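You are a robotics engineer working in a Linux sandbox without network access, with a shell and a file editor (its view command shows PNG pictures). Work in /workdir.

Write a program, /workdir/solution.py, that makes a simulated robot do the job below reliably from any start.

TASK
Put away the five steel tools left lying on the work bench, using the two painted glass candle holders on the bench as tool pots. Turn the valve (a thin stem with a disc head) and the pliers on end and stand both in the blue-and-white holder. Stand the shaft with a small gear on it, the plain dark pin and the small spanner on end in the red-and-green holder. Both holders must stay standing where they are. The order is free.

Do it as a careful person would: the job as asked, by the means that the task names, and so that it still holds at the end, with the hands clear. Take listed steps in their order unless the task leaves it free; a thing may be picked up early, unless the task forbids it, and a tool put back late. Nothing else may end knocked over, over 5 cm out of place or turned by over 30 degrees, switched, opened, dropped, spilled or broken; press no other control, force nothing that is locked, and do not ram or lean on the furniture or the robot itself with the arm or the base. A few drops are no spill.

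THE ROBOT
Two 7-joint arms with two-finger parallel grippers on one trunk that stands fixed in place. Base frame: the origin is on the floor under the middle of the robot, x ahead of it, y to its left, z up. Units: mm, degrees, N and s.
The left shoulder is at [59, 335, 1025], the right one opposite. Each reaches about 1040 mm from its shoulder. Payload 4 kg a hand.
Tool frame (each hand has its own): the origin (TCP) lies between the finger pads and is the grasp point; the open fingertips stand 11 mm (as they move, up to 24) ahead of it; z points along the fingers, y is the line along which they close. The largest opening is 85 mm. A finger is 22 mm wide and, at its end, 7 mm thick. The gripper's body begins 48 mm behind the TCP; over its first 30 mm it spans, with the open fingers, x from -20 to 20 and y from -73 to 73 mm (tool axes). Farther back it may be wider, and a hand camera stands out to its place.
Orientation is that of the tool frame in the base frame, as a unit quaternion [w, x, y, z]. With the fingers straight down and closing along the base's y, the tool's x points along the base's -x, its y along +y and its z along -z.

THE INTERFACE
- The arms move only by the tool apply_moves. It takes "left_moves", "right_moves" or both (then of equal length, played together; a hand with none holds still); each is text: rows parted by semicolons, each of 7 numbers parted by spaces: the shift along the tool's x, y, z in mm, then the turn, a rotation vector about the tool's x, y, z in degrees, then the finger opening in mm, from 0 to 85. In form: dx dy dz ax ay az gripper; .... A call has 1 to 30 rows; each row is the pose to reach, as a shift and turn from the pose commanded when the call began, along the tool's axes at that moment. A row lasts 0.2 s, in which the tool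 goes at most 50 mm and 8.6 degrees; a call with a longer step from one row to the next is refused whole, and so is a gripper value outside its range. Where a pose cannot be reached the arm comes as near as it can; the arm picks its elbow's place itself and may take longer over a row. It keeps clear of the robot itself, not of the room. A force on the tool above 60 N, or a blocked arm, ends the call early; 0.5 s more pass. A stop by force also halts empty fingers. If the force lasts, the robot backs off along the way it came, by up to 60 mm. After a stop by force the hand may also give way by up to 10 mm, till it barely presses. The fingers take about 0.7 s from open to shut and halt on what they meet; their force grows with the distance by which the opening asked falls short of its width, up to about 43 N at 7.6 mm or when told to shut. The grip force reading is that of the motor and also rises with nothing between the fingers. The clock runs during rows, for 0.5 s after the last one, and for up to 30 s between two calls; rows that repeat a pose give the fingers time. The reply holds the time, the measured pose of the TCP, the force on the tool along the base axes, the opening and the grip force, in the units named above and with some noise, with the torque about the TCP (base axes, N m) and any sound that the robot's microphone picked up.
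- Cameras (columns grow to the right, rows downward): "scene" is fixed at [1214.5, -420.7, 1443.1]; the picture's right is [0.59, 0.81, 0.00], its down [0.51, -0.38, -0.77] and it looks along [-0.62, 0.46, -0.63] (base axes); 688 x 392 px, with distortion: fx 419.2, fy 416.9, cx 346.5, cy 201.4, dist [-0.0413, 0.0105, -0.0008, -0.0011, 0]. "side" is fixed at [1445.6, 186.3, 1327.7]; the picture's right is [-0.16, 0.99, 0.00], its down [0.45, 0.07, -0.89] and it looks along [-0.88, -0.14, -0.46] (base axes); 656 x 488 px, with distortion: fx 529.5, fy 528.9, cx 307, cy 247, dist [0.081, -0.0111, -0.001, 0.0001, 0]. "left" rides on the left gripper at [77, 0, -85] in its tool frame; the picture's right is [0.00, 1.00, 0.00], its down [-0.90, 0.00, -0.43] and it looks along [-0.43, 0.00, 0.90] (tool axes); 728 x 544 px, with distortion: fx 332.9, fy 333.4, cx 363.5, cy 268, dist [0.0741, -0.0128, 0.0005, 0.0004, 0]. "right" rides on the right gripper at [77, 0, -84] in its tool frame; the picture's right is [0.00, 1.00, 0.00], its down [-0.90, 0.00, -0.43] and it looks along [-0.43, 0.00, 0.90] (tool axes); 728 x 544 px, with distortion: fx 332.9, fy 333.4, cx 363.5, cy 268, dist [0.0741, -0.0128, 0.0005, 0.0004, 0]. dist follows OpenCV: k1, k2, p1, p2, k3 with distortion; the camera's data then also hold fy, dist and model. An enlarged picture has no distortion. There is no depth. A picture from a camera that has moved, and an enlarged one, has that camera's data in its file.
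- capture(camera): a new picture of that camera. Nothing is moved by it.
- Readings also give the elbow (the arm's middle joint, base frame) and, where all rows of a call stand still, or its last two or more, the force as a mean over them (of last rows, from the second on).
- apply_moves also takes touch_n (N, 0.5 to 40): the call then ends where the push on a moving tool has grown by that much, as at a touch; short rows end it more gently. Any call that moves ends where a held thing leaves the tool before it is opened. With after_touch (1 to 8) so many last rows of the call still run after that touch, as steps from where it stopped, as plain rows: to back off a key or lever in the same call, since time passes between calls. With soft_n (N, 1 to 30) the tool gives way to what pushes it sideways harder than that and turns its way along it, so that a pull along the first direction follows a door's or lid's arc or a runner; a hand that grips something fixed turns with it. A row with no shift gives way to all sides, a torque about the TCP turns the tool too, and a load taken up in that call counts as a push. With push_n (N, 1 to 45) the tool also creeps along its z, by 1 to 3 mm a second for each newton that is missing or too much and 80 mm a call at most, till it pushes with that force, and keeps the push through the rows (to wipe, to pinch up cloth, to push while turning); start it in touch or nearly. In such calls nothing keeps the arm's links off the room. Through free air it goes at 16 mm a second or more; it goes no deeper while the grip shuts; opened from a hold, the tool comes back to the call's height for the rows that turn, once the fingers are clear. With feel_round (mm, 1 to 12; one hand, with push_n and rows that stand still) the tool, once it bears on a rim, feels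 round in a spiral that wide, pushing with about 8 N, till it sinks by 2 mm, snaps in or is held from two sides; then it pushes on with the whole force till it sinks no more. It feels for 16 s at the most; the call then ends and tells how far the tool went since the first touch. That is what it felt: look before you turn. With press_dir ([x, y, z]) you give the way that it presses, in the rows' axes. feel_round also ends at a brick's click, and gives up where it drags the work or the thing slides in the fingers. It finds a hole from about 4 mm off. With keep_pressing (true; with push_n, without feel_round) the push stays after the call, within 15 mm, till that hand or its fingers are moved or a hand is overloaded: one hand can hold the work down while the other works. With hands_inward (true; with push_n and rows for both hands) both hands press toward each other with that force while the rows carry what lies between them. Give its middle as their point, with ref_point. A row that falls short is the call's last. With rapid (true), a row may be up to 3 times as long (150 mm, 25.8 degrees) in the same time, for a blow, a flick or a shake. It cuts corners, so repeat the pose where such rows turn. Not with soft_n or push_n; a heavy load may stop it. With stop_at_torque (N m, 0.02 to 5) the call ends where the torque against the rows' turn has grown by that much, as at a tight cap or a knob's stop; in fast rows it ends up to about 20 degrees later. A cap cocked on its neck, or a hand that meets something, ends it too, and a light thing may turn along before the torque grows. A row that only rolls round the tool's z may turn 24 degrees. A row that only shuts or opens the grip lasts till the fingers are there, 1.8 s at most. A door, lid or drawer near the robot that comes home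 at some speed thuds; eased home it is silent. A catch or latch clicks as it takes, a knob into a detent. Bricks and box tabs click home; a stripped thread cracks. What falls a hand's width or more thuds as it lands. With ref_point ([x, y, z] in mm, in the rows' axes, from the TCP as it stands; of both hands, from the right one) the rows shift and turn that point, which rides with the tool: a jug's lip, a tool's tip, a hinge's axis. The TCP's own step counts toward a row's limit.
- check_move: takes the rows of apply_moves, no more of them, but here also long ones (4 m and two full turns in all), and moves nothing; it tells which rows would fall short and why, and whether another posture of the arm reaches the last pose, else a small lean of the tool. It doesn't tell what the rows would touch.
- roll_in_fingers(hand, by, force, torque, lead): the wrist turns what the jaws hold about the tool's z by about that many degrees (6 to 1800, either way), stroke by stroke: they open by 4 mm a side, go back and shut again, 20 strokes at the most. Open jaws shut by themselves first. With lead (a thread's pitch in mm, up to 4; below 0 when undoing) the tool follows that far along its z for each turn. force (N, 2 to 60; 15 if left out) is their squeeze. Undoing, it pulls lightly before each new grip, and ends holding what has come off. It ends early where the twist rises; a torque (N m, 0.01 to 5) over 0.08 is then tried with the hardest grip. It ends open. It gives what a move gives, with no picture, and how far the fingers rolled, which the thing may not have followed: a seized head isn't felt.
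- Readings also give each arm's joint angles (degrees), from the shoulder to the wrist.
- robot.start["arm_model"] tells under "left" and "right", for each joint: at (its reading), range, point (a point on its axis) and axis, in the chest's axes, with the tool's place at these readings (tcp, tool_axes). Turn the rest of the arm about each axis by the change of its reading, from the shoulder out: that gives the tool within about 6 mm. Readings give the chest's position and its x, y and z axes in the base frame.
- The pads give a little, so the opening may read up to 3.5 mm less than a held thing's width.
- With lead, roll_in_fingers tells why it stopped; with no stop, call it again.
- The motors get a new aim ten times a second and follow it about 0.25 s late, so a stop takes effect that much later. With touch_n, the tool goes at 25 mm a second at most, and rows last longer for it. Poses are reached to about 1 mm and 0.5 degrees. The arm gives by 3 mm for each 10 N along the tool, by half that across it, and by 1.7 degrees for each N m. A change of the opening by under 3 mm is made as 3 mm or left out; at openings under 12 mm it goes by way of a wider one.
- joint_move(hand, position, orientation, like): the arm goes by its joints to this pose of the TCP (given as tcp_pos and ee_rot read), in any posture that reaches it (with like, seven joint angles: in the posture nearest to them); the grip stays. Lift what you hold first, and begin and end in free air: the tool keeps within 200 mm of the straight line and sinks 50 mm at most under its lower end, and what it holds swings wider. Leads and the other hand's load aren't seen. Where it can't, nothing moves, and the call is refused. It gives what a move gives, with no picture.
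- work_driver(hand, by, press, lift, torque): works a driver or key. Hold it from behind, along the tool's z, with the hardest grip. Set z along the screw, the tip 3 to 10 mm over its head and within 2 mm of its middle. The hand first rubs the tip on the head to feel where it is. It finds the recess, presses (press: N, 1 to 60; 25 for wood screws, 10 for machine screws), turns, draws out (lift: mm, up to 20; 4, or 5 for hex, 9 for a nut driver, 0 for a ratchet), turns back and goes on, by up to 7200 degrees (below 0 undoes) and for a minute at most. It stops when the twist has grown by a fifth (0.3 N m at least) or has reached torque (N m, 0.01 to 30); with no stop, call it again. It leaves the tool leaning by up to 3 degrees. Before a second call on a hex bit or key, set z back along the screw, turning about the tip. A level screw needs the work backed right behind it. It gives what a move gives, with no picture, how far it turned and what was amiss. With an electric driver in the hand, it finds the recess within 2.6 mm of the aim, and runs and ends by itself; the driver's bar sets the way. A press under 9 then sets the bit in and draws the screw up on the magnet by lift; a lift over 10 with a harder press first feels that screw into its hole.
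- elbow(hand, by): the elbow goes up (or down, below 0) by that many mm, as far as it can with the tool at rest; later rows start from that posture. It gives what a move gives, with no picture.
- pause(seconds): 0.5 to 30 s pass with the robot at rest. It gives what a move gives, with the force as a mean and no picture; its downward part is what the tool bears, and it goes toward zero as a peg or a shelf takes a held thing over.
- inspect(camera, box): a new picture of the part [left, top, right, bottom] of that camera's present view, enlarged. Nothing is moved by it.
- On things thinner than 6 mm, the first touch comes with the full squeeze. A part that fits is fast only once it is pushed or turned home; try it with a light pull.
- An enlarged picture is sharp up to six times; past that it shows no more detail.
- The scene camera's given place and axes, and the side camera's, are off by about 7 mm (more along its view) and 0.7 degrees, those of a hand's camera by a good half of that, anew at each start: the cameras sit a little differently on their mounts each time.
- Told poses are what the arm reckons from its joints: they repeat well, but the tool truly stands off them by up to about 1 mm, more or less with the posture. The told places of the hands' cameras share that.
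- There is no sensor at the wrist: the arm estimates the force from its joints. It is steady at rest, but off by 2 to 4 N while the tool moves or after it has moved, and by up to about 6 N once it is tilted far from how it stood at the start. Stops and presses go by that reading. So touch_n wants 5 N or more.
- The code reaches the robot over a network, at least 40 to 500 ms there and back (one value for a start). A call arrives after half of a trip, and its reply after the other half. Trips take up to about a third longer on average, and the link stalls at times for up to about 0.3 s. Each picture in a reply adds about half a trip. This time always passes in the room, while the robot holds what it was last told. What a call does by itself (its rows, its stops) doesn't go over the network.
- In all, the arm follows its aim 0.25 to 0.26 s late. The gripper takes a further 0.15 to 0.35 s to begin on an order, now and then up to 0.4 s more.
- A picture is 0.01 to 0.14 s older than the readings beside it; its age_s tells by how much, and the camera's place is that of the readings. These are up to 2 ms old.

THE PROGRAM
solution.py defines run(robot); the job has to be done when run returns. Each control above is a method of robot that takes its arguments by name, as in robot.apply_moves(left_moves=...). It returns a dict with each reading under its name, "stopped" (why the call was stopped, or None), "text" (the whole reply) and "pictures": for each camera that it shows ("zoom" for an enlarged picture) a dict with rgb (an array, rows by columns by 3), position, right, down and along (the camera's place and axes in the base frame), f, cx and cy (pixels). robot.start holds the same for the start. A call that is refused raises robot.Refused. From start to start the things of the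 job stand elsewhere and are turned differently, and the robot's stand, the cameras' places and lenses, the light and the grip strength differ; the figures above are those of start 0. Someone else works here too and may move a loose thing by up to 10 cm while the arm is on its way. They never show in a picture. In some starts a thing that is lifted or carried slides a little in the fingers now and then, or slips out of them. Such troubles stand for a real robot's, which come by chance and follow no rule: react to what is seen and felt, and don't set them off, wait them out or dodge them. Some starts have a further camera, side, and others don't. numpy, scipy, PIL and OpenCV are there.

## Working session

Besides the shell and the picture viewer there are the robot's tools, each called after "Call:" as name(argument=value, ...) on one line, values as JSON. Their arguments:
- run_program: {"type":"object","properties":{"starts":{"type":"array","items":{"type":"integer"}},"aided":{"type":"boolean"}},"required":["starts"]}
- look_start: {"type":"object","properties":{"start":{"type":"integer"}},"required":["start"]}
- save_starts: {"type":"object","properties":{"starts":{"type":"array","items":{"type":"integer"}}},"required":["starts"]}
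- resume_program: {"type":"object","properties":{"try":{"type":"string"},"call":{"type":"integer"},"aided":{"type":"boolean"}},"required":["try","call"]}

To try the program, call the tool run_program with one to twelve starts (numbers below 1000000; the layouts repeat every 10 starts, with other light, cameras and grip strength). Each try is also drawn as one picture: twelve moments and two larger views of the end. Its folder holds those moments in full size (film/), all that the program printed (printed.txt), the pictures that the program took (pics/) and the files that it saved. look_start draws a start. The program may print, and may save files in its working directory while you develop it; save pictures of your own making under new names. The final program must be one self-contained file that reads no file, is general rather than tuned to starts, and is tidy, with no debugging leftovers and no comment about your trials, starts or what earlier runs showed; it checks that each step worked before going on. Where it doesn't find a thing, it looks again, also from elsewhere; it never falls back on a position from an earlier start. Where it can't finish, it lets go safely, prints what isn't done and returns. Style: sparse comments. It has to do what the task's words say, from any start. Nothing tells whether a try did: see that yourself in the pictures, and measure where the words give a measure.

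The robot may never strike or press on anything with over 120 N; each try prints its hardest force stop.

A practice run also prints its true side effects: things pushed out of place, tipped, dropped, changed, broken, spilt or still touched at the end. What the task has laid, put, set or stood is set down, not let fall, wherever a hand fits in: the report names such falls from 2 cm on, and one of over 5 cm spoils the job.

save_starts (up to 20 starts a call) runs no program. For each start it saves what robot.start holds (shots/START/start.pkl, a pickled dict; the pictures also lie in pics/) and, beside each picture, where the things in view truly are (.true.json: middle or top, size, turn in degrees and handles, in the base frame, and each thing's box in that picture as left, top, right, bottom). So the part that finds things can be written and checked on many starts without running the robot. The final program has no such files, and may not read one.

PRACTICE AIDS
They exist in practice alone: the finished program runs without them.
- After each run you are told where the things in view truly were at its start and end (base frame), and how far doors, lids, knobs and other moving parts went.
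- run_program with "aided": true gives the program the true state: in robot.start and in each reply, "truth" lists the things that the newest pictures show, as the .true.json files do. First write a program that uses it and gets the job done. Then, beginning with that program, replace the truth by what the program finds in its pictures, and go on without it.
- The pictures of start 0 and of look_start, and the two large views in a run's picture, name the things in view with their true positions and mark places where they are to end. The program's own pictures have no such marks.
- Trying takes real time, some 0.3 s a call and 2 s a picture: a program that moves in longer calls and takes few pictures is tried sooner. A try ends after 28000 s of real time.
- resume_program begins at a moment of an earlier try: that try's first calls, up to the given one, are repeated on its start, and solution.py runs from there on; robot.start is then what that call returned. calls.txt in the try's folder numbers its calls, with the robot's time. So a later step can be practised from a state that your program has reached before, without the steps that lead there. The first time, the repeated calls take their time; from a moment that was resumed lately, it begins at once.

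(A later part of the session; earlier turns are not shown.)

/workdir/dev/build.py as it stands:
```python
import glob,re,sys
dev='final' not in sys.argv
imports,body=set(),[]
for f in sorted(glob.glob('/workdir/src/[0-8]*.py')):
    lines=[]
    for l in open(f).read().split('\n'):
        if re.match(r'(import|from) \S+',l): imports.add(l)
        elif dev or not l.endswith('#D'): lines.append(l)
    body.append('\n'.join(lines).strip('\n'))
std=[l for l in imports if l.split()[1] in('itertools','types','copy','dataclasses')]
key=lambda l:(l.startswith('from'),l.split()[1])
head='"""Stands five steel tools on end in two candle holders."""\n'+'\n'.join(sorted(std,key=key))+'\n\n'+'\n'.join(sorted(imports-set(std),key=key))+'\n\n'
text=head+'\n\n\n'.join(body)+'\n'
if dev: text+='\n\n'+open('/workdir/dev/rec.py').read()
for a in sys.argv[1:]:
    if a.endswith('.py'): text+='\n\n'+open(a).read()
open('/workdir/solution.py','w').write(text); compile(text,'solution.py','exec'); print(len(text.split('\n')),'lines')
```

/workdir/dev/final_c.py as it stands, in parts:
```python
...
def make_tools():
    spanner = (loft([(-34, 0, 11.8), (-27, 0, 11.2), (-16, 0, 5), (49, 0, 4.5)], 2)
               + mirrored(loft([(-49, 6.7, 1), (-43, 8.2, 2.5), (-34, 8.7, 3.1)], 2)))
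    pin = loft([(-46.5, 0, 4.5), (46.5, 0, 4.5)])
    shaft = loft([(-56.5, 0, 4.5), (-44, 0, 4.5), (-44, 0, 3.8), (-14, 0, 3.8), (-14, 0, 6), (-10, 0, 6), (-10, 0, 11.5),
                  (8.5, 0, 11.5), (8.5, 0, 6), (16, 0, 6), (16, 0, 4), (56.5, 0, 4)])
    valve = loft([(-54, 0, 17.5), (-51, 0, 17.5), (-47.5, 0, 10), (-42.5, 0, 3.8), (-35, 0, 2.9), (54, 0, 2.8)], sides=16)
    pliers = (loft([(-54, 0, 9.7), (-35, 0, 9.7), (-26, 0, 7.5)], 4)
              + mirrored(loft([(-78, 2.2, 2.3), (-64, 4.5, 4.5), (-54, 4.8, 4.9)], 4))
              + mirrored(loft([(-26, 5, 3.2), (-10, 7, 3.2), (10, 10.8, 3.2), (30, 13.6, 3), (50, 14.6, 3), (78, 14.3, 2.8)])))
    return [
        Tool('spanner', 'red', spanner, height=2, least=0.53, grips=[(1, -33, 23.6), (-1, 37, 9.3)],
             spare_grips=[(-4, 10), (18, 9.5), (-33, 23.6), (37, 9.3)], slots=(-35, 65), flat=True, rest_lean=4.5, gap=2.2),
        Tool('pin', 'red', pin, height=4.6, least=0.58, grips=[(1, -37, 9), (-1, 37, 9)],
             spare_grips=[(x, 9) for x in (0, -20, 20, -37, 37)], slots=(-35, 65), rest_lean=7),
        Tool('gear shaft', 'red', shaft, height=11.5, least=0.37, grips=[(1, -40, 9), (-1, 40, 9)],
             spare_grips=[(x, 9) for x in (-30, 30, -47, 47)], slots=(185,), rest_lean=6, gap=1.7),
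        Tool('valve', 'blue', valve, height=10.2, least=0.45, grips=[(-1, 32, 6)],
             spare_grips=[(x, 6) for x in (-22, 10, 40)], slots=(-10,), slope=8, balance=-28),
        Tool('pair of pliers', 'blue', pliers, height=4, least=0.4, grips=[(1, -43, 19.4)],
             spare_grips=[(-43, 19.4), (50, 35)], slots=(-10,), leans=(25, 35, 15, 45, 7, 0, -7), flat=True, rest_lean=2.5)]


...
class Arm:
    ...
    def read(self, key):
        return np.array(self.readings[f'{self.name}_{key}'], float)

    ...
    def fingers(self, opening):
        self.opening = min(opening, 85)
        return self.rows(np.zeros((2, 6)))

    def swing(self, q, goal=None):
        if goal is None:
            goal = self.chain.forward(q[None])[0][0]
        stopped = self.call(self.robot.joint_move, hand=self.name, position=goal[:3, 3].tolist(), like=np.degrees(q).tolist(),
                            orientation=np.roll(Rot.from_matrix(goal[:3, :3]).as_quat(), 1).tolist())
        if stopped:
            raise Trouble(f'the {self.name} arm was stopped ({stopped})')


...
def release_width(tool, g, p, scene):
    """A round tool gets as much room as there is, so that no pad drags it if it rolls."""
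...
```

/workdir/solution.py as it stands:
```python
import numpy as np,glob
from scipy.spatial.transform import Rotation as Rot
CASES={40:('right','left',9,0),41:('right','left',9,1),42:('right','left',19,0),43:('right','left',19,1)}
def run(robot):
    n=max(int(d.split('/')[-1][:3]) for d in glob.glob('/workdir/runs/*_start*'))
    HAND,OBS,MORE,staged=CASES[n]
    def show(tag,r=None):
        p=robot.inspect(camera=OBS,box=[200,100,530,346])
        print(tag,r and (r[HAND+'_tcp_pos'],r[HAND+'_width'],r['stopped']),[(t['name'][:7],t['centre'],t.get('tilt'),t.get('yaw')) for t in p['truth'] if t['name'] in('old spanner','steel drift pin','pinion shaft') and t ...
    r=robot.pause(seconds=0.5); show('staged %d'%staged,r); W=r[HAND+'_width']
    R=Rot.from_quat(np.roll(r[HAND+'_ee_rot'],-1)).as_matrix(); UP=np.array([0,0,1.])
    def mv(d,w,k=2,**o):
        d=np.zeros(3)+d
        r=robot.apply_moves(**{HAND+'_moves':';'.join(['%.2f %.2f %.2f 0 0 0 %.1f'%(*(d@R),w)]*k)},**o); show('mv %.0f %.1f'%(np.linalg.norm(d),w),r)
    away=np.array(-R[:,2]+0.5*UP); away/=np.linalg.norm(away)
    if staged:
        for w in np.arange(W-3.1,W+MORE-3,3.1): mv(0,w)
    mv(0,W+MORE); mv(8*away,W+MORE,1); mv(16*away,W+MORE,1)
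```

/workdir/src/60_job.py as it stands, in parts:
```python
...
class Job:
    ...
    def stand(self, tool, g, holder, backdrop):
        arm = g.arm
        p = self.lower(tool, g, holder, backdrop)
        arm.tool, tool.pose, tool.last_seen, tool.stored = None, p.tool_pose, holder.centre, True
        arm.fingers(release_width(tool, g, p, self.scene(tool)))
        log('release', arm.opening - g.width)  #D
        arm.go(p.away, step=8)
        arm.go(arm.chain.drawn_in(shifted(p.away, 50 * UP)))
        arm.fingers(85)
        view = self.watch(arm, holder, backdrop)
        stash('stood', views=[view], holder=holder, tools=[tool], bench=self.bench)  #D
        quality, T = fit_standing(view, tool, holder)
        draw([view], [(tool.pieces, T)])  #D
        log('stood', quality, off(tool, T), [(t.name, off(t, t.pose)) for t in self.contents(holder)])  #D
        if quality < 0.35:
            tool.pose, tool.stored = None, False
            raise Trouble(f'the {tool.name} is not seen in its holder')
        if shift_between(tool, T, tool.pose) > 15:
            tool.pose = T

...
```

Call:
resume_program(try="032_start306", call=48, aided=true)

```text
start 306: the program ran to its end; ended at 111 s after 8 calls; force stops 0; side effects: spanner is still touched; picture: runs/040_start306/film.png
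truly, at the start (base frame, mm): engine valve middle [772.0, 104.0, 810.0], turned 32.0 degrees; candle holder top [676.0, 6.0, 806.0], turned -136.0 degrees; pinion shaft middle [664.0, 250.0, 812.0], turned -90.0 degrees; candle holder top [770.0, -137.0, 806.0], turned 39.0 degrees; steel drift pin middle [733.0, -350.0, 805.0], turned -90.0 degrees; old spanner middle [671.0, -250.0, 802.0], turned -90.0 degrees; pair of pliers middle [702.0, 374.0, 804.0], turned -90.0 degrees; painted candle holder middle [676.0, 6.0, 837.0], turned -74.0 degrees; pliers handle middle [688.0, 365.0, 805.0], turned to -0.0 degrees (shut 0.0, open 28.0); care card middle [885.0, 128.0, 801.0], turned -90.0 degrees
truly, at the end (base frame, mm): engine valve middle [772.0, 104.0, 810.0], turned 32.0 degrees; candle holder top [676.0, 6.0, 806.0], turned -136.0 degrees; pinion shaft middle [664.0, 250.0, 812.0], turned -90.0 degrees; candle holder top [770.0, -137.0, 806.0], turned 39.0 degrees; steel drift pin middle [733.0, -350.0, 805.0], turned -90.0 degrees; old spanner middle [773.0, -121.0, 852.0], turned -176.0 degrees; pair of pliers middle [702.0, 374.0, 804.0], turned -90.0 degrees; painted candle holder middle [770.0, -137.0, 837.0], turned 108.0 degrees; corded bracelet middle [900.0, -190.0, 808.0], turned -90.0 degrees; painted candle holder middle [676.0, 6.0, 837.0], turned -74.0 degrees; leather key fob middle [900.0, -9.0, 803.0], turned -90.0 degrees; brown fob rivet middle [900.0, 5.0, 810.0], slid to 0.0 (shut 0.0, open 3.0); ribbon bracelet middle [975.0, -100.0, 812.0], turned -90.0 degrees; brown fob key ring middle [900.0, 32.0, 803.0], turned to -0.1 degrees (shut -120.0, open 120.0); strap drawer middle [757.0, -50.0, 669.0], slid to 0.0 (shut 0.0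, open 320.0); leather key fob middle [965.0, -9.0, 803.0], turned -90.0 degrees
truly, parts that move: pliers handle turns from 0 (shut) to 28 (open) degrees: -0 at the start, -0 to -0 on the way, -0 at the end; tag drawer slides from 0 (shut) to 320 (open) mm: 0 at the start, 0 to 0 on the way, 0 at the end; brown fob key ring turns from -120 (shut) to 120 (open) degrees: -0.1 at the start, -0.1 to -0.1 on the way, -0.1 at the end; press lever turns from 0 (shut) to 63 (open) degrees: -0 at the start, -0 to -0 on the way, -0 at the end; burnishing wheel turns from 0 (shut) to 360 (open) degrees: -0 at the start, -0 to -0 on the way, -0 at the end; burnisher switch turns from 0 (shut) to 60 (open) degrees: 0 at the start, 0 to 0 on the way, 0 at the end; brown fob rivet slides from 0 (shut) to 3 (open) mm: 0 at the start, 0 to 0 on the way, 0 at the end; teal fob key ring turns from -120 (shut) to 120 (open) degrees: -0.1 at the start, -0.1 to -0.1 on the way, -0.1 at the end
staged 0 ([771.9, -131.3, 895.1], 24.0, None) [('old spa', [784.0, -113.0, 855.0], 6, 155.0)]
mv 0 33.0 ([771.6, -131.2, 894.7], 33.2, None) [('old spa', [781.0, -112.0, 855.0], 9, 158.0)]
mv 8 33.0 ([770.0, -135.6, 901.9], 33.2, None) [('old spa', [779.0, -113.0, 855.0], 10, 145.0)]
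mv 16 33.0 ([766.1, -142.3, 915.2], 33.2, None) [('old spa', [774.0, -121.0, 852.0], 26, -176.0)]
```

Call:
resume_program(try="032_start306", call=48, aided=true)

```text
start 306: the program ran to its end; ended at 115 s after 14 calls; force stops 0; side effects: none; picture: runs/041_start306/film.png
truly, at the start (base frame, mm): engine valve middle [772.0, 104.0, 810.0], turned 32.0 degrees; candle holder top [676.0, 6.0, 806.0], turned -136.0 degrees; pinion shaft middle [664.0, 250.0, 812.0], turned -90.0 degrees; candle holder top [770.0, -137.0, 806.0], turned 39.0 degrees; steel drift pin middle [733.0, -350.0, 805.0], turned -90.0 degrees; old spanner middle [671.0, -250.0, 802.0], turned -90.0 degrees; pair of pliers middle [702.0, 374.0, 804.0], turned -90.0 degrees; painted candle holder middle [676.0, 6.0, 837.0], turned -74.0 degrees; pliers handle middle [688.0, 365.0, 805.0], turned to -0.0 degrees (shut 0.0, open 28.0); care card middle [885.0, 128.0, 801.0], turned -90.0 degrees
truly, at the end (base frame, mm): engine valve middle [772.0, 104.0, 810.0], turned 32.0 degrees; candle holder top [676.0, 6.0, 806.0], turned -136.0 degrees; pinion shaft middle [664.0, 250.0, 812.0], turned -90.0 degrees; candle holder top [770.0, -137.0, 806.0], turned 39.0 degrees; steel drift pin middle [733.0, -350.0, 805.0], turned -90.0 degrees; old spanner middle [783.0, -112.0, 855.0], turned 156.0 degrees; pair of pliers middle [702.0, 374.0, 804.0], turned -90.0 degrees; painted candle holder middle [770.0, -137.0, 837.0], turned 108.0 degrees; corded bracelet middle [900.0, -190.0, 808.0], turned -90.0 degrees; painted candle holder middle [676.0, 6.0, 837.0], turned -74.0 degrees; leather key fob middle [900.0, -9.0, 803.0], turned -90.0 degrees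; brown fob rivet middle [900.0, 5.0, 810.0], slid to 0.0 (shut 0.0, open 3.0); ribbon bracelet middle [975.0, -100.0, 812.0], turned -90.0 degrees; brown fob key ring middle [900.0, 32.0, 803.0], turned to -0.1 degrees (shut -120.0, open 120.0); strap drawer middle [757.0, -50.0, 669.0], slid to 0.0 (shut 0.0, open 320.0); leather key fob middle [965.0, -9.0, 803.0], turned -90.0 degrees
truly, parts that move: pliers handle turns from 0 (shut) to 28 (open) degrees: -0 at the start, -0 to -0 on the way, -0 at the end; brown fob rivet slides from 0 (shut) to 3 (open) mm: 0 at the start, 0 to 0 on the way, 0 at the end; brown fob key ring turns from -120 (shut) to 120 (open) degrees: -0.1 at the start, -0.1 to -0.1 on the way, -0.1 at the end; strap drawer slides from 0 (shut) to 320 (open) mm: 0 at the start, 0 to 0 on the way, 0 at the end
staged 1 ([772.0, -131.2, 895.1], 24.0, None) [('old spa', [784.0, -113.0, 855.0], 6, 155.0)]
mv 0 20.9 ([772.0, -131.2, 895.1], 24.0, None) [('old spa', [784.0, -113.0, 855.0], 6, 155.0)]
mv 0 24.0 ([771.8, -131.2, 894.8], 24.0, None) [('old spa', [784.0, -113.0, 855.0], 6, 156.0)]
mv 0 27.1 ([771.8, -131.2, 894.8], 27.3, None) [('old spa', [783.0, -112.0, 855.0], 7, 156.0)]
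mv 0 33.0 ([771.8, -131.2, 894.8], 33.2, None) [('old spa', [783.0, -112.0, 855.0], 7, 156.0)]
mv 8 33.0 ([770.2, -134.9, 901.3], 33.2, None) [('old spa', [783.0, -112.0, 855.0], 7, 156.0)]
mv 16 33.0 ([766.3, -142.9, 915.3], 33.2, None) [('old spa', [783.0, -112.0, 855.0], 7, 156.0)]
```

Call:
resume_program(try="032_start319", call=87, aided=true)

```text
start 319: the program ran to its end; ended at 181 s after 8 calls; force stops 0; side effects: none; picture: runs/042_start319/film.png
truly, at the start (base frame, mm): engine valve middle [772.0, 154.0, 810.0], turned 32.0 degrees; candle holder top [658.0, 59.0, 806.0], turned 27.0 degrees; pinion shaft middle [664.0, 300.0, 812.0], turned -90.0 degrees; candle holder top [781.0, -92.0, 806.0], turned 146.0 degrees; steel drift pin middle [733.0, -300.0, 805.0], turned -90.0 degrees; old spanner middle [671.0, -200.0, 802.0], turned -90.0 degrees; pair of pliers middle [702.0, 423.0, 804.0], turned -90.0 degrees; painted candle holder middle [658.0, 59.0, 837.0], turned 89.0 degrees; painted candle holder middle [781.0, -92.0, 837.0], turned -144.0 degrees; pliers handle middle [688.0, 415.0, 805.0], turned to -0.0 degrees (shut 0.0, open 28.0)
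truly, at the end (base frame, mm): engine valve middle [772.0, 154.0, 810.0], turned 32.0 degrees; candle holder top [658.0, 59.0, 806.0], turned 27.0 degrees; pinion shaft middle [664.0, 300.0, 812.0], turned -90.0 degrees; candle holder top [781.0, -92.0, 806.0], turned 146.0 degrees; steel drift pin middle [788.0, -68.0, 853.0], turned 155.0 degrees; old spanner middle [779.0, -95.0, 844.0], turned 39.0 degrees; pair of pliers middle [702.0, 423.0, 804.0], turned -90.0 degrees; painted candle holder middle [781.0, -92.0, 837.0], turned -144.0 degrees; corded bracelet middle [900.0, -140.0, 808.0], turned -90.0 degrees; leather key fob middle [900.0, 40.0, 803.0], turned -90.0 degrees; painted candle holder middle [658.0, 59.0, 837.0], turned 89.0 degrees; brown fob rivet middle [900.0, 55.0, 810.0], slid to 0.0 (shut 0.0, open 3.0); ribbon bracelet middle [975.0, -50.0, 812.0], turned -90.0 degrees; brown fob key ring middle [900.0, 82.0, 803.0], turned to -0.1 degrees (shut -120.0, open 120.0); leather key fob middle [965.0, 40.0, 803.0], turned -90.0 degrees; strap drawer middle [757.0, 0.0, 669.0], slid to 0.0 (shut 0.0, open 320.0)
truly, parts that move: pliers handle turns from 0 (shut) to 28 (open) degrees: -0 at the start, -0 to -0 on the way, -0 at the end; brown fob key ring turns from -120 (shut) to 120 (open) degrees: -0.1 at the start, -0.1 to -0.1 on the way, -0.1 at the end; brown fob rivet slides from 0 (shut) to 3 (open) mm: 0 at the start, 0 to 0 on the way, 0 at the end; press lever turns from 0 (shut) to 63 (open) degrees: -0 at the start, -0 to -0 on the way, -0 at the end; tool drawer slides from 0 (shut) to 320 (open) mm: 0 at the start, 0 to 0 on the way, 0 at the end; strap drawer slides from 0 (shut) to 320 (open) mm: 0 at the start, 0 to 0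 on the way, 0 at the end; teal fob rivet slides from 0 (shut) to 3 (open) mm: 0 at the start, 0 to 0 on the way, 0 at the end; teal fob key ring turns from -120 (shut) to 120 (open) degrees: -0.1 at the start, -0.1 to -0.1 on the way, -0.1 at the end
staged 0 ([785.0, -84.0, 897.5], 8.7, None) [('steel d', [793.0, -69.0, 853.0], 7, 156.0), ('old spa', [779.0, -95.0, 844.0], 43, 39.0)]
mv 0 27.7 ([784.5, -83.3, 897.6], 27.6, None) [('steel d', [787.0, -68.0, 853.0], 9, 155.0), ('old spa', [779.0, -95.0, 844.0], 43, 39.0)]
mv 8 27.7 ([782.5, -87.2, 904.1], 27.6, None) [('steel d', [788.0, -68.0, 853.0], 9, 155.0), ('old spa', [779.0, -95.0, 844.0], 43, 39.0)]
mv 16 27.7 ([778.8, -95.1, 917.4], 27.6, None) [('steel d', [788.0, -68.0, 853.0], 9, 155.0), ('old spa', [779.0, -95.0, 844.0], 43, 39.0)]
```

Call:
resume_program(try="032_start319", call=87, aided=true)

```text
start 319: the program ran to its end; ended at 190 s after 22 calls; force stops 0; side effects: none; picture: runs/043_start319/film.png
truly, at the start (base frame, mm): engine valve middle [772.0, 154.0, 810.0], turned 32.0 degrees; candle holder top [658.0, 59.0, 806.0], turned 27.0 degrees; pinion shaft middle [664.0, 300.0, 812.0], turned -90.0 degrees; candle holder top [781.0, -92.0, 806.0], turned 146.0 degrees; steel drift pin middle [733.0, -300.0, 805.0], turned -90.0 degrees; old spanner middle [671.0, -200.0, 802.0], turned -90.0 degrees; pair of pliers middle [702.0, 423.0, 804.0], turned -90.0 degrees; painted candle holder middle [658.0, 59.0, 837.0], turned 89.0 degrees; painted candle holder middle [781.0, -92.0, 837.0], turned -144.0 degrees; pliers handle middle [688.0, 415.0, 805.0], turned to -0.0 degrees (shut 0.0, open 28.0)
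truly, at the end (base frame, mm): engine valve middle [772.0, 154.0, 810.0], turned 32.0 degrees; candle holder top [658.0, 59.0, 806.0], turned 27.0 degrees; pinion shaft middle [664.0, 300.0, 812.0], turned -90.0 degrees; candle holder top [781.0, -92.0, 806.0], turned 146.0 degrees; steel drift pin middle [790.0, -68.0, 853.0], turned 155.0 degrees; old spanner middle [779.0, -95.0, 844.0], turned 39.0 degrees; pair of pliers middle [702.0, 423.0, 804.0], turned -90.0 degrees; painted candle holder middle [781.0, -92.0, 837.0], turned -144.0 degrees; corded bracelet middle [900.0, -140.0, 808.0], turned -90.0 degrees; leather key fob middle [900.0, 40.0, 803.0], turned -90.0 degrees; painted candle holder middle [658.0, 59.0, 837.0], turned 89.0 degrees; brown fob rivet middle [900.0, 55.0, 810.0], slid to 0.0 (shut 0.0, open 3.0); ribbon bracelet middle [975.0, -50.0, 812.0], turned -90.0 degrees; brown fob key ring middle [900.0, 82.0, 803.0], turned to -0.1 degrees (shut -120.0, open 120.0); leather key fob middle [965.0, 40.0, 803.0], turned -90.0 degrees; teal fob rivet middle [965.0, 55.0, 810.0], slid to 0.0 (shut 0.0, open 3.0)
truly, parts that move: pliers handle turns from 0 (shut) to 28 (open) degrees: -0 at the start, -0 to -0 on the way, -0 at the end; brown fob rivet slides from 0 (shut) to 3 (open) mm: 0 at the start, 0 to 0 on the way, 0 at the end; brown fob key ring turns from -120 (shut) to 120 (open) degrees: -0.1 at the start, -0.1 to -0.1 on the way, -0.1 at the end; teal fob rivet slides from 0 (shut) to 3 (open) mm: 0 at the start, 0 to 0 on the way, 0 at the end
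staged 1 ([785.3, -83.9, 897.8], 8.7, None) [('steel d', [793.0, -69.0, 853.0], 7, 156.0), ('old spa', [779.0, -95.0, 844.0], 43, 39.0)]
mv 0 5.6 ([784.3, -83.5, 897.4], 8.7, None) [('steel d', [792.0, -69.0, 853.0], 7, 156.0), ('old spa', [779.0, -95.0, 844.0], 43, 39.0)]
mv 0 8.7 ([784.3, -83.4, 897.4], 8.7, None) [('steel d', [792.0, -69.0, 853.0], 7, 155.0), ('old spa', [779.0, -95.0, 844.0], 43, 39.0)]
mv 0 11.8 ([784.3, -83.4, 897.4], 12.0, None) [('steel d', [791.0, -68.0, 853.0], 8, 155.0), ('old spa', [779.0, -95.0, 844.0], 43, 39.0)]
mv 0 14.9 ([784.3, -83.4, 897.4], 14.8, None) [('steel d', [791.0, -68.0, 853.0], 8, 155.0), ('old spa', [779.0, -95.0, 844.0], 43, 39.0)]
mv 0 18.0 ([784.3, -83.4, 897.4], 18.1, None) [('steel d', [790.0, -68.0, 853.0], 8, 155.0), ('old spa', [779.0, -95.0, 844.0], 43, 39.0)]
mv 0 21.1 ([784.3, -83.4, 897.4], 21.3, None) [('steel d', [790.0, -68.0, 853.0], 8, 155.0), ('old spa', [779.0, -95.0, 844.0], 43, 39.0)]
mv 0 24.2 ([784.3, -83.4, 897.4], 23.9, None) [('steel d', [790.0, -68.0, 853.0], 8, 155.0), ('old spa', [779.0, -95.0, 844.0], 43, 39.0)]
mv 0 27.7 ([784.3, -83.4, 897.4], 27.9, None) [('steel d', [790.0, -68.0, 853.0], 8, 155.0), ('old spa', [779.0, -95.0, 844.0], 43, 39.0)]
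mv 8 27.7 ([782.8, -87.3, 903.5], 27.9, None) [('steel d', [790.0, -68.0, 853.0], 8, 155.0), ('old spa', [779.0, -95.0, 844.0], 43, 39.0)]
mv 16 27.7 ([779.4, -95.6, 917.5], 27.9, None) [('steel d', [790.0, -68.0, 853.0], 8, 155.0), ('old spa', [779.0, -95.0, 844.0], 43, 39.0)]
```

```bash
cd /workdir; python3 - <<'E'
def sub(p,a,b):
    s=open(p).read(); assert s.count(a)==1,(p,a,s.count(a)); open(p,'w').write(s.replace(a,b))
sub('src/20_arm.py',"""    def swing(self, q, goal=None):
""","""    def let_go(self, opening):
        \"\"\"Opens by small steps, so that the pads steady the tool while it settles.\"\"\"
        for step in [*np.arange(self.width - 3.1, opening - 3, 3.1), opening]:
            self.fingers(max(step, 0))

    def swing(self, q, goal=None):
""")
sub('src/60_job.py',"arm.fingers(release_width(","arm.let_go(release_width(")
sub('src/10_geo.py',"rest_lean=4.5, gap=2.2","rest_lean=4.5, gap=3.2")
E
python3 dev/build.py final; diff solution.py dev/final_c.py; python3 dev/build.py
```

```text
1466 lines
115c115
<              spare_grips=[(-4, 10), (18, 9.5), (-33, 23.6), (37, 9.3)], slots=(-35, 65), flat=True, rest_lean=4.5, gap=3.2),
---
>              spare_grips=[(-4, 10), (18, 9.5), (-33, 23.6), (37, 9.3)], slots=(-35, 65), flat=True, rest_lean=4.5, gap=2.2),
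358,362d357
<     def let_go(self, opening):
<         """Opens by small steps, so that the pads steady the tool while it settles."""
<         for step in [*np.arange(self.width - 3.1, opening - 3, 3.1), opening]:
<             self.fingers(max(step, 0))
< 
1352c1347
<         arm.let_go(release_width(tool, g, p, self.scene(tool)))
---
>         arm.fingers(release_width(tool, g, p, self.scene(tool)))
1561 lines
```

```bash
cd /workdir; python3 - <<'E'
def sub(p,a,b):
    s=open(p).read(); assert s.count(a)==1,(p,a,s.count(a)); open(p,'w').write(s.replace(a,b))
sub('src/20_arm.py',"""    def let_go(self, opening):
""","""    def let_go(self, opening, step=3.1):
""")
sub('src/20_arm.py',"""        for step in [*np.arange(self.width - 3.1, opening - 3, 3.1), opening]:
            self.fingers(max(step, 0))
""","""        for width in [*np.arange(max(self.width - step, step), opening - step, step), opening]:
            self.fingers(width)
""")
E
python3 dev/build.py final; cp solution.py dev/final_d.py; grep -n -A4 "def let_go" solution.py; md5sum solution.py
```

```text
1466 lines
358:    def let_go(self, opening, step=3.1):
359-        """Opens by small steps, so that the pads steady the tool while it settles."""
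360-        for width in [*np.arange(max(self.width - step, step), opening - step, step), opening]:
361-            self.fingers(width)
362-
c538a607d60e4e248e96b0327485203c  solution.py
```

Call:
run_program(starts=[320,321,322,323,324,325,326,327,328,329], aided=false)

```text
start 320: the program ran to its end; ended at 573 s after 301 calls; force stops 0; side effects: none; picture: runs/044_start320/film.png
truly, at the start (base frame, mm): engine valve middle [822.0, 154.0, 810.0], turned 32.0 degrees; candle holder top [706.0, 33.0, 806.0], turned 123.0 degrees; pinion shaft middle [714.0, 300.0, 812.0], turned -90.0 degrees; candle holder top [834.0, -175.0, 806.0], turned -142.0 degrees; steel drift pin middle [783.0, -300.0, 805.0], turned -90.0 degrees; old spanner middle [721.0, -200.0, 802.0], turned -90.0 degrees; pair of pliers middle [752.0, 424.0, 804.0], turned -90.0 degrees; painted candle holder middle [706.0, 33.0, 837.0], turned -175.0 degrees
truly, at the end (base frame, mm): engine valve middle [698.0, 34.0, 860.0], turned -170.0 degrees; candle holder top [706.0, 33.0, 806.0], turned 123.0 degrees; pinion shaft middle [813.0, -175.0, 862.0], turned -120.0 degrees; candle holder top [834.0, -175.0, 806.0], turned -142.0 degrees; steel drift pin middle [836.0, -186.0, 844.0], turned 103.0 degrees; old spanner middle [845.0, -150.0, 855.0], turned 155.0 degrees; pair of pliers middle [732.0, 26.0, 884.0], turned 85.0 degrees
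truly, parts that move: pliers handle turns from 0 (shut) to 28 (open) degrees: -0 at the start, -0 to 3.8 on the way, 0.2 at the end; brown fob key ring turns from -120 (shut) to 120 (open) degrees: -0.1 at the start, -0.1 to -0.1 on the way, -0.1 at the end; brown fob rivet slides from 0 (shut) to 3 (open) mm: 0 at the start, 0 to 0 on the way, 0 at the end; tag drawer slides from 0 (shut) to 320 (open) mm: 0 at the start, 0 to 0 on the way, 0 at the end; burnisher switch turns from 0 (shut) to 60 (open) degrees: 0 at the start, 0 to 0 on the way, 0 at the end; burnishing wheel turns from 0 (shut) to 360 (open) degrees: -0 at the start, -0 to -0 on the way, -0 at the end; strap drawer slides from 0 (shut) to 320 (open) mm: 0 at the start, 0 to 0 on the way, 0 at the end; tool drawer slides from 0 (shut) to 320 (open) mm: 0 at the start, 0 to 0 on the way, 0 at the end
Setback: the gear shaft slipped.
Setback: the pair of pliers is not where it was.
Setback: the pair of pliers slipped.
Setback: the pair of pliers slipped.

start 321: the program ran to its end; ended at 474 s after 227 calls; force stops 0; side effects: none; picture: runs/044_start321/film.png
truly, at the start (base frame, mm): engine valve middle [822.0, 103.0, 810.0], turned 32.0 degrees; candle holder top [773.0, -92.0, 806.0], turned -179.0 degrees; pinion shaft middle [714.0, 250.0, 812.0], turned -90.0 degrees; candle holder top [846.0, -234.0, 806.0], turned -128.0 degrees; steel drift pin middle [783.0, -350.0, 805.0], turned -90.0 degrees; old spanner middle [721.0, -250.0, 802.0], turned -90.0 degrees; pair of pliers middle [752.0, 373.0, 804.0], turned -90.0 degrees; painted candle holder middle [773.0, -92.0, 837.0], turned -117.0 degrees; painted candle holder middle [846.0, -234.0, 837.0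], turned -58.0 degrees
truly, at the end (base frame, mm): engine valve middle [767.0, -90.0, 860.0], turned -173.0 degrees; candle holder top [774.0, -92.0, 806.0], turned -180.0 degrees; pinion shaft middle [825.0, -236.0, 862.0], turned 66.0 degrees; candle holder top [846.0, -234.0, 806.0], turned -129.0 degrees; steel drift pin middle [850.0, -233.0, 844.0], turned 167.0 degrees; old spanner middle [848.0, -247.0, 849.0], turned 59.0 degrees; pair of pliers middle [798.0, -102.0, 884.0], turned 75.0 degrees
truly, parts that move: pliers handle turns from 0 (shut) to 28 (open) degrees: -0 at the start, -0 to 0.2 on the way, 0.1 at the end; tag drawer slides from 0 (shut) to 320 (open) mm: 0 at the start, 0 to 0 on the way, 0 at the end; press lever turns from 0 (shut) to 63 (open) degrees: -0 at the start, -0 to -0 on the way, -0 at the end; burnisher switch turns from 0 (shut) to 60 (open) degrees: 0 at the start, 0 to 0 on the way, 0 at the end; burnishing wheel turns from 0 (shut) to 360 (open) degrees: -0 at the start, -0 to -0 on the way, -0 at the end; strap drawer slides from 0 (shut) to 320 (open) mm: 0 at the start, 0 to 0 on the way, 0 at the end; teal fob key ring turns from -120 (shut) to 120 (open) degrees: -0.1 at the start, -0.1 to -0.1 on the way, -0.1 at the end; tool drawer slides from 0 (shut) to 320 (open) mm: 0 at the start, 0 to 0 on the way, 0 at the end

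start 322: the program ran to its end; ended at 453 s after 236 calls; force stops 0; side effects: none; picture: runs/044_start322/film.png
truly, at the start (base frame, mm): engine valve middle [722.0, 104.0, 810.0], turned 32.0 degrees; candle holder top [633.0, -45.0, 806.0], turned -123.0 degrees; pinion shaft middle [614.0, 250.0, 812.0], turned -90.0 degrees; candle holder top [733.0, -266.0, 806.0], turned -125.0 degrees; steel drift pin middle [683.0, -350.0, 805.0], turned -90.0 degrees; old spanner middle [621.0, -250.0, 802.0], turned -90.0 degrees; pair of pliers middle [652.0, 374.0, 804.0], turned -90.0 degrees; pliers handle middle [638.0, 365.0, 805.0], turned to -0.0 degrees (shut 0.0, open 28.0); painted candle holder middle [633.0, -45.0, 837.0], turned -60.0 degrees; painted candle holder middle [733.0, -266.0, 837.0], turned -55.0 degrees; care card middle [835.0, 128.0, 801.0], turned -90.0 degrees
truly, at the end (base frame, mm): engine valve middle [625.0, -44.0, 860.0], turned -172.0 degrees; candle holder top [633.0, -45.0, 806.0], turned -123.0 degrees; pinion shaft middle [713.0, -268.0, 862.0], turned 95.0 degrees; candle holder top [733.0, -266.0, 806.0], turned -125.0 degrees; steel drift pin middle [747.0, -244.0, 853.0], turned 132.0 degrees; old spanner middle [755.0, -281.0, 855.0], turned 53.0 degrees; pair of pliers middle [657.0, -56.0, 884.0], turned 74.0 degrees; painted candle holder middle [733.0, -266.0, 837.0], turned -55.0 degrees; pliers handle middle [660.0, -48.0, 898.0], turned to 0.2 degrees (shut 0.0, open 28.0)
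truly, parts that move: pliers handle turns from 0 (shut) to 28 (open) degrees: -0 at the start, -0 to 0.2 on the way, 0.2 at the end; press lever turns from 0 (shut) to 63 (open) degrees: -0 at the start, -0 to -0 on the way, -0 at the end; burnishing wheel turns from 0 (shut) to 360 (open) degrees: -0 at the start, -0 to -0 on the way, -0 at the end; burnisher switch turns from 0 (shut) to 60 (open) degrees: 0 at the start, 0 to 0 on the way, 0 at the end; press ram slides from 0 (shut) to 30 (open) mm: 0 at the start, 0 to 0 on the way, 0 at the end; brown fob key ring turns from -120 (shut) to 120 (open) degrees: -0.1 at the start, -0.1 to -0.1 on the way, -0.1 at the end; brown fob rivet slides from 0 (shut) to 3 (open) mm: 0 at the start, 0 to 0 on the way, 0 at the end; teal fob key ring turns from -120 (shut) to 120 (open) degrees: -0.1 at the start, -0.1 to -0.1 on the way, -0.1 at the end

start 323: the program ran to its end; ended at 504 s after 269 calls; force stops 0; side effects: none; picture: runs/044_start323/film.png
truly, at the start (base frame, mm): engine valve middle [772.0, 154.0, 810.0], turned 32.0 degrees; candle holder top [642.0, 28.0, 806.0], turned -87.0 degrees; pinion shaft middle [664.0, 300.0, 812.0], turned -90.0 degrees; candle holder top [794.0, -161.0, 806.0], turned 53.0 degrees; steel drift pin middle [733.0, -300.0, 805.0], turned -90.0 degrees; old spanner middle [671.0, -200.0, 802.0], turned -90.0 degrees; pair of pliers middle [702.0, 423.0, 804.0], turned -90.0 degrees; pliers handle middle [688.0, 415.0, 805.0], turned to -0.0 degrees (shut 0.0, open 28.0); painted candle holder middle [642.0, 28.0, 837.0], turned -25.0 degrees
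truly, at the end (base frame, mm): engine valve middle [636.0, 28.0, 860.0], turned -173.0 degrees; candle holder top [643.0, 28.0, 806.0], turned -88.0 degrees; pinion shaft middle [774.0, -164.0, 862.0], turned 96.0 degrees; candle holder top [794.0, -161.0, 806.0], turned 53.0 degrees; steel drift pin middle [810.0, -141.0, 853.0], turned 129.0 degrees; old spanner middle [816.0, -179.0, 855.0], turned 50.0 degrees; pair of pliers middle [666.0, 16.0, 884.0], turned 75.0 degrees
truly, parts that move: pliers handle turns from 0 (shut) to 28 (open) degrees: -0 at the start, -0 to -0 on the way, 0 at the end; brown fob key ring turns from -120 (shut) to 120 (open) degrees: -0.1 at the start, -0.1 to -0.1 on the way, -0.1 at the end; brown fob rivet slides from 0 (shut) to 3 (open) mm: 0 at the start, 0 to 0 on the way, 0 at the end; burnisher switch turns from 0 (shut) to 60 (open) degrees: 0 at the start, 0 to 0 on the way, 0 at the end; press lever turns from 0 (shut) to 63 (open) degrees: -0 at the start, -0 to -0 on the way, -0 at the end; strap drawer slides from 0 (shut) to 320 (open) mm: 0 at the start, 0 to 0 on the way, 0 at the end; teal fob rivet slides from 0 (shut) to 3 (open) mm: 0 at the start, 0 to 0 on the way, 0 at the end; press ram slides from 0 (shut) to 30 (open) mm: 0 at the start, 0 to 0 on the way, 0 at the end
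Setback: the spanner did not go into its holder.

start 324: the program ran to its end; ended at 441 s after 232 calls; force stops 0; side effects: none; picture: runs/044_start324/film.png
truly, at the start (base frame, mm): engine valve middle [772.0, 104.0, 810.0], turned 32.0 degrees; candle holder top [634.0, -25.0, 806.0], turned 169.0 degrees; pinion shaft middle [664.0, 250.0, 812.0], turned -90.0 degrees; candle holder top [797.0, -91.0, 806.0], turned -87.0 degrees; steel drift pin middle [733.0, -350.0, 805.0], turned -90.0 degrees; old spanner middle [671.0, -250.0, 802.0], turned -90.0 degrees; pair of pliers middle [702.0, 373.0, 804.0], turned -90.0 degrees; painted candle holder middle [634.0, -25.0, 837.0], turned -129.0 degrees; pliers handle middle [688.0, 365.0, 805.0], turned to -0.0 degrees (shut 0.0, open 28.0); painted candle holder middle [797.0, -91.0, 837.0], turned -17.0 degrees
truly, at the end (base frame, mm): engine valve middle [627.0, -25.0, 860.0], turned -173.0 degrees; candle holder top [634.0, -25.0, 806.0], turned 169.0 degrees; pinion shaft middle [777.0, -93.0, 862.0], turned 94.0 degrees; candle holder top [797.0, -91.0, 806.0], turned -87.0 degrees; steel drift pin middle [820.0, -102.0, 853.0], turned 77.0 degrees; old spanner middle [808.0, -66.0, 855.0], turned 157.0 degrees; pair of pliers middle [657.0, -37.0, 884.0], turned 75.0 degrees
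truly, parts that move: pliers handle turns from 0 (shut) to 28 (open) degrees: -0 at the start, -0 to -0 on the way, 0 at the end; tag drawer slides from 0 (shut) to 320 (open) mm: 0 at the start, 0 to 0 on the way, 0 at the end; brown fob key ring turns from -120 (shut) to 120 (open) degrees: -0.1 at the start, -0.1 to -0.1 on the way, -0.1 at the end; press lever turns from 0 (shut) to 63 (open) degrees: -0 at the start, -0 to -0 on the way, -0 at the end; burnishing wheel turns from 0 (shut) to 360 (open) degrees: -0 at the start, -0 to -0 on the way, -0 at the end; burnisher switch turns from 0 (shut) to 60 (open) degrees: 0 at the start, 0 to 0 on the way, 0 at the end; brown fob rivet slides from 0 (shut) to 3 (open) mm: 0 at the start, 0 to 0 on the way, 0 at the end; teal fob key ring turns from -120 (shut) to 120 (open) degrees: -0.1 at the start, -0.1 to -0.1 on the way, -0.1 at the end

start 325: the program ran to its end; ended at 445 s after 229 calls; force stops 0; side effects: none; picture: runs/044_start325/film.png
truly, at the start (base frame, mm): engine valve middle [772.0, 54.0, 810.0], turned 32.0 degrees; candle holder top [622.0, -62.0, 806.0], turned -175.0 degrees; pinion shaft middle [664.0, 200.0, 812.0], turned -90.0 degrees; candle holder top [764.0, -126.0, 806.0], turned 98.0 degrees; steel drift pin middle [733.0, -400.0, 805.0], turned -90.0 degrees; old spanner middle [671.0, -300.0, 802.0], turned -90.0 degrees; pair of pliers middle [702.0, 323.0, 804.0], turned -90.0 degrees; painted candle holder middle [622.0, -62.0, 837.0], turned -113.0 degrees; painted candle holder middle [764.0, -126.0, 837.0], turned 167.0 degrees; pliers handle middle [688.0, 315.0, 805.0], turned to -0.0 degrees (shut 0.0, open 28.0)
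truly, at the end (base frame, mm): engine valve middle [615.0, -62.0, 860.0], turned -173.0 degrees; candle holder top [622.0, -62.0, 806.0], turned -175.0 degrees; pinion shaft middle [744.0, -129.0, 862.0], turned 96.0 degrees; candle holder top [764.0, -126.0, 806.0], turned 98.0 degrees; steel drift pin middle [786.0, -136.0, 853.0], turned 78.0 degrees; old spanner middle [775.0, -101.0, 855.0], turned 156.0 degrees; pair of pliers middle [646.0, -72.0, 884.0], turned 75.0 degrees; pliers handle middle [649.0, -64.0, 898.0], turned to 0.0 degrees (shut 0.0, open 28.0)
truly, parts that move: pliers handle turns from 0 (shut) to 28 (open) degrees: -0 at the start, -0 to -0 on the way, 0 at the end; tag drawer slides from 0 (shut) to 320 (open) mm: 0 at the start, 0 to 0 on the way, 0 at the end; press lever turns from 0 (shut) to 63 (open) degrees: -0 at the start, -0 to -0 on the way, -0 at the end; burnishing wheel turns from 0 (shut) to 360 (open) degrees: -0 at the start, -0 to -0 on the way, -0 at the end; brown fob key ring turns from -120 (shut) to 120 (open) degrees: -0.1 at the start, -0.1 to -0.1 on the way, -0.1 at the end; brown fob rivet slides from 0 (shut) to 3 (open) mm: 0 at the start, 0 to 0 on the way, 0 at the end; teal fob key ring turns from -120 (shut) to 120 (open) degrees: -0.1 at the start, -0.1 to -0.1 on the way, -0.1 at the end; teal fob rivet slides from 0 (shut) to 3 (open) mm: 0 at the start, 0 to 0 on the way, 0 at the end

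start 326: the program ran to its end; ended at 937 s after 380 calls; force stops 0; side effects: pinion shaft was dropped, not set down; picture: runs/044_start326/film.png
truly, at the start (base frame, mm): engine valve middle [772.0, 104.0, 810.0], turned 32.0 degrees; candle holder top [676.0, 6.0, 806.0], turned -136.0 degrees; pinion shaft middle [664.0, 250.0, 812.0], turned -90.0 degrees; candle holder top [770.0, -137.0, 806.0], turned 39.0 degrees; steel drift pin middle [733.0, -350.0, 805.0], turned -90.0 degrees; old spanner middle [671.0, -250.0, 802.0], turned -90.0 degrees; pair of pliers middle [702.0, 373.0, 804.0], turned -90.0 degrees; painted candle holder middle [676.0, 6.0, 837.0], turned -74.0 degrees; painted candle holder middle [770.0, -137.0, 837.0], turned 108.0 degrees; pliers handle middle [688.0, 365.0, 805.0], turned to -0.0 degrees (shut 0.0, open 28.0)
truly, at the end (base frame, mm): engine valve middle [669.0, 8.0, 860.0], turned -173.0 degrees; candle holder top [676.0, 6.0, 806.0], turned -136.0 degrees; pinion shaft middle [82.0, 183.0, 57.0], turned -124.0 degrees; candle holder top [770.0, -137.0, 806.0], turned 39.0 degrees; steel drift pin middle [792.0, -148.0, 853.0], turned 80.0 degrees; old spanner middle [782.0, -112.0, 855.0], turned 154.0 degrees; pair of pliers middle [702.0, 1.0, 884.0], turned 85.0 degrees
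truly, parts that move: pliers handle turns from 0 (shut) to 28 (open) degrees: -0 at the start, -0 to 3.2 on the way, 0 at the end; tag drawer slides from 0 (shut) to 320 (open) mm: 0 at the start, 0 to 0 on the way, 0 at the end; brown fob key ring turns from -120 (shut) to 120 (open) degrees: -0.1 at the start, -0.1 to -0.1 on the way, -0.1 at the end; press lever turns from 0 (shut) to 63 (open) degrees: -0 at the start, -0 to -0 on the way, -0 at the end; burnishing wheel turns from 0 (shut) to 360 (open) degrees: -0 at the start, -0 to -0 on the way, -0 at the end; burnisher switch turns from 0 (shut) to 60 (open) degrees: 0 at the start, 0 to 0 on the way, 0 at the end; brown fob rivet slides from 0 (shut) to 3 (open) mm: 0 at the start, 0 to 0 on the way, 0 at the end; teal fob key ring turns from -120 (shut) to 120 (open) degrees: -0.1 at the start, -0.1 to -0.1 on the way, -0.1 at the end
Setback: the pin slipped.
Setback: the gear shaft slipped.
Setback: the gear shaft slipped.
Setback: the gear shaft was not found.
Setback: the pair of pliers slipped.
Setback: the pair of pliers slipped.
Setback: the pair of pliers slipped.
Setback: the gear shaft is gone from its place.
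Setback: the gear shaft was not found.
The gear shaft is not known to be in its holder: the gear shaft was not found.

start 327: the program ran to its end; ended at 491 s after 254 calls; force stops 0; side effects: none; picture: runs/044_start327/film.png
truly, at the start (base frame, mm): engine valve middle [722.0, 54.0, 810.0], turned 32.0 degrees; candle holder top [721.0, -152.0, 806.0], turned -88.0 degrees; pinion shaft middle [614.0, 200.0, 812.0], turned -90.0 degrees; candle holder top [750.0, -298.0, 806.0], turned 32.0 degrees; steel drift pin middle [683.0, -400.0, 805.0], turned -90.0 degrees; old spanner middle [621.0, -300.0, 802.0], turned -90.0 degrees; pair of pliers middle [652.0, 323.0, 804.0], turned -90.0 degrees; painted candle holder middle [721.0, -152.0, 837.0], turned -26.0 degrees; painted candle holder middle [750.0, -298.0, 837.0], turned 102.0 degrees; pliers handle middle [638.0, 315.0, 805.0], turned to -0.0 degrees (shut 0.0, open 28.0); corded bracelet middle [850.0, -240.0, 808.0], turned -90.0 degrees
truly, at the end (base frame, mm): engine valve middle [712.0, -150.0, 860.0], turned -173.0 degrees; candle holder top [721.0, -152.0, 806.0], turned -88.0 degrees; pinion shaft middle [729.0, -296.0, 862.0], turned 102.0 degrees; candle holder top [750.0, -298.0, 806.0], turned 32.0 degrees; steel drift pin middle [764.0, -278.0, 853.0], turned 119.0 degrees; old spanner middle [773.0, -310.0, 855.0], turned 63.0 degrees; pair of pliers middle [745.0, -163.0, 884.0], turned 75.0 degrees; painted candle holder middle [750.0, -298.0, 837.0], turned 102.0 degrees; pliers handle middle [747.0, -155.0, 898.0], turned to 0.0 degrees (shut 0.0, open 28.0); painted candle holder middle [721.0, -152.0, 837.0], turned -26.0 degrees
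truly, parts that move: pliers handle turns from 0 (shut) to 28 (open) degrees: -0 at the start, -0 to -0 on the way, 0 at the end; tag drawer slides from 0 (shut) to 320 (open) mm: 0 at the start, 0 to 0 on the way, 0 at the end; press lever turns from 0 (shut) to 63 (open) degrees: -0 at the start, -0 to -0 on the way, -0 at the end; burnishing wheel turns from 0 (shut) to 360 (open) degrees: -0 at the start, -0 to -0 on the way, -0 at the end; press ram slides from 0 (shut) to 30 (open) mm: 0 at the start, 0 to 0 on the way, 0 at the end; brown fob key ring turns from -120 (shut) to 120 (open) degrees: -0.1 at the start, -0.1 to -0.1 on the way, -0.1 at the end; brown fob rivet slides from 0 (shut) to 3 (open) mm: 0 at the start, 0 to 0 on the way, 0 at the end; teal fob key ring turns from -120 (shut) to 120 (open) degrees: -0.1 at the start, -0.1 to -0.1 on the way, -0.1 at the end
Setback: the pin slipped.

start 328: the program ran to its end; ended at 443 s after 230 calls; force stops 0; side effects: none; picture: runs/044_start328/film.png
truly, at the start (base frame, mm): engine valve middle [772.0, 104.0, 810.0], turned 32.0 degrees; candle holder top [687.0, -41.0, 806.0], turned -112.0 degrees; pinion shaft middle [664.0, 250.0, 812.0], turned -90.0 degrees; candle holder top [793.0, -247.0, 806.0], turned 108.0 degrees; steel drift pin middle [733.0, -350.0, 805.0], turned -90.0 degrees; old spanner middle [671.0, -250.0, 802.0], turned -90.0 degrees; pair of pliers middle [702.0, 373.0, 804.0], turned -90.0 degrees; painted candle holder middle [687.0, -41.0, 837.0], turned -49.0 degrees; painted candle holder middle [793.0, -247.0, 837.0], turned 178.0 degrees
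truly, at the end (base frame, mm): engine valve middle [679.0, -41.0, 860.0], turned -172.0 degrees; candle holder top [687.0, -41.0, 806.0], turned -112.0 degrees; pinion shaft middle [795.0, -242.0, 850.0], turned 124.0 degrees; candle holder top [793.0, -247.0, 806.0], turned 109.0 degrees; steel drift pin middle [815.0, -259.0, 853.0], turned 81.0 degrees; old spanner middle [813.0, -240.0, 855.0], turned 139.0 degrees; pair of pliers middle [711.0, -52.0, 884.0], turned 75.0 degrees; painted candle holder middle [793.0, -247.0, 837.0], turned 178.0 degrees
truly, parts that move: pliers handle turns from 0 (shut) to 28 (open) degrees: -0 at the start, -0 to 0.1 on the way, 0.1 at the end; tag drawer slides from 0 (shut) to 320 (open) mm: 0 at the start, 0 to 0 on the way, 0 at the end; brown fob key ring turns from -120 (shut) to 120 (open) degrees: -0.1 at the start, -0.1 to -0.1 on the way, -0.1 at the end; press lever turns from 0 (shut) to 63 (open) degrees: -0 at the start, -0 to -0 on the way, -0 at the end; burnishing wheel turns from 0 (shut) to 360 (open) degrees: -0 at the start, -0 to -0 on the way, -0 at the end; burnisher switch turns from 0 (shut) to 60 (open) degrees: 0 at the start, 0 to 0 on the way, 0 at the end; teal fob key ring turns from -120 (shut) to 120 (open) degrees: -0.1 at the start, -0.1 to -0.1 on the way, -0.1 at the end; strap drawer slides from 0 (shut) to 320 (open) mm: 0 at the start, 0 to 0 on the way, 0 at the end

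start 329: the program ran to its end; ended at 453 s after 243 calls; force stops 0; side effects: none; picture: runs/044_start329/film.png
truly, at the start (base frame, mm): engine valve middle [772.0, 154.0, 810.0], turned 32.0 degrees; candle holder top [658.0, 59.0, 806.0], turned 27.0 degrees; pinion shaft middle [664.0, 300.0, 812.0], turned -90.0 degrees; candle holder top [781.0, -92.0, 806.0], turned 146.0 degrees; steel drift pin middle [733.0, -300.0, 805.0], turned -90.0 degrees; old spanner middle [671.0, -200.0, 802.0], turned -90.0 degrees; pair of pliers middle [702.0, 424.0, 804.0], turned -90.0 degrees; painted candle holder middle [658.0, 59.0, 837.0], turned 90.0 degrees; painted candle holder middle [781.0, -92.0, 837.0], turned -144.0 degrees; pliers handle middle [688.0, 415.0, 805.0], turned to -0.0 degrees (shut 0.0, open 28.0)
truly, at the end (base frame, mm): engine valve middle [651.0, 59.0, 860.0], turned -173.0 degrees; candle holder top [659.0, 59.0, 806.0], turned 27.0 degrees; pinion shaft middle [760.0, -92.0, 862.0], turned 93.0 degrees; candle holder top [781.0, -92.0, 806.0], turned 146.0 degrees; steel drift pin middle [794.0, -71.0, 853.0], turned 136.0 degrees; old spanner middle [803.0, -107.0, 855.0], turned 56.0 degrees; pair of pliers middle [684.0, 52.0, 884.0], turned 85.0 degrees; pliers handle middle [685.0, 60.0, 898.0], turned to 0.0 degrees (shut 0.0, open 28.0)
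truly, parts that move: pliers handle turns from 0 (shut) to 28 (open) degrees: -0 at the start, -0 to -0 on the way, 0 at the end; brown fob key ring turns from -120 (shut) to 120 (open) degrees: -0.1 at the start, -0.1 to -0.1 on the way, -0.1 at the end; brown fob rivet slides from 0 (shut) to 3 (open) mm: 0 at the start, 0 to 0 on the way, 0 at the end; burnisher switch turns from 0 (shut) to 60 (open) degrees: 0 at the start, 0 to 0 on the way, 0 at the end; press lever turns from 0 (shut) to 63 (open) degrees: -0 at the start, -0 to -0 on the way, -0 at the end; burnishing wheel turns from 0 (shut) to 360 (open) degrees: -0 at the start, -0 to -0 on the way, -0 at the end; strap drawer slides from 0 (shut) to 320 (open) mm: 0 at the start, 0 to 0 on the way, 0 at the end; teal fob rivet slides from 0 (shut) to 3 (open) mm: 0 at the start, 0 to 0 on the way, 0 at the end
Setback: the fingers missed the spanner.
```

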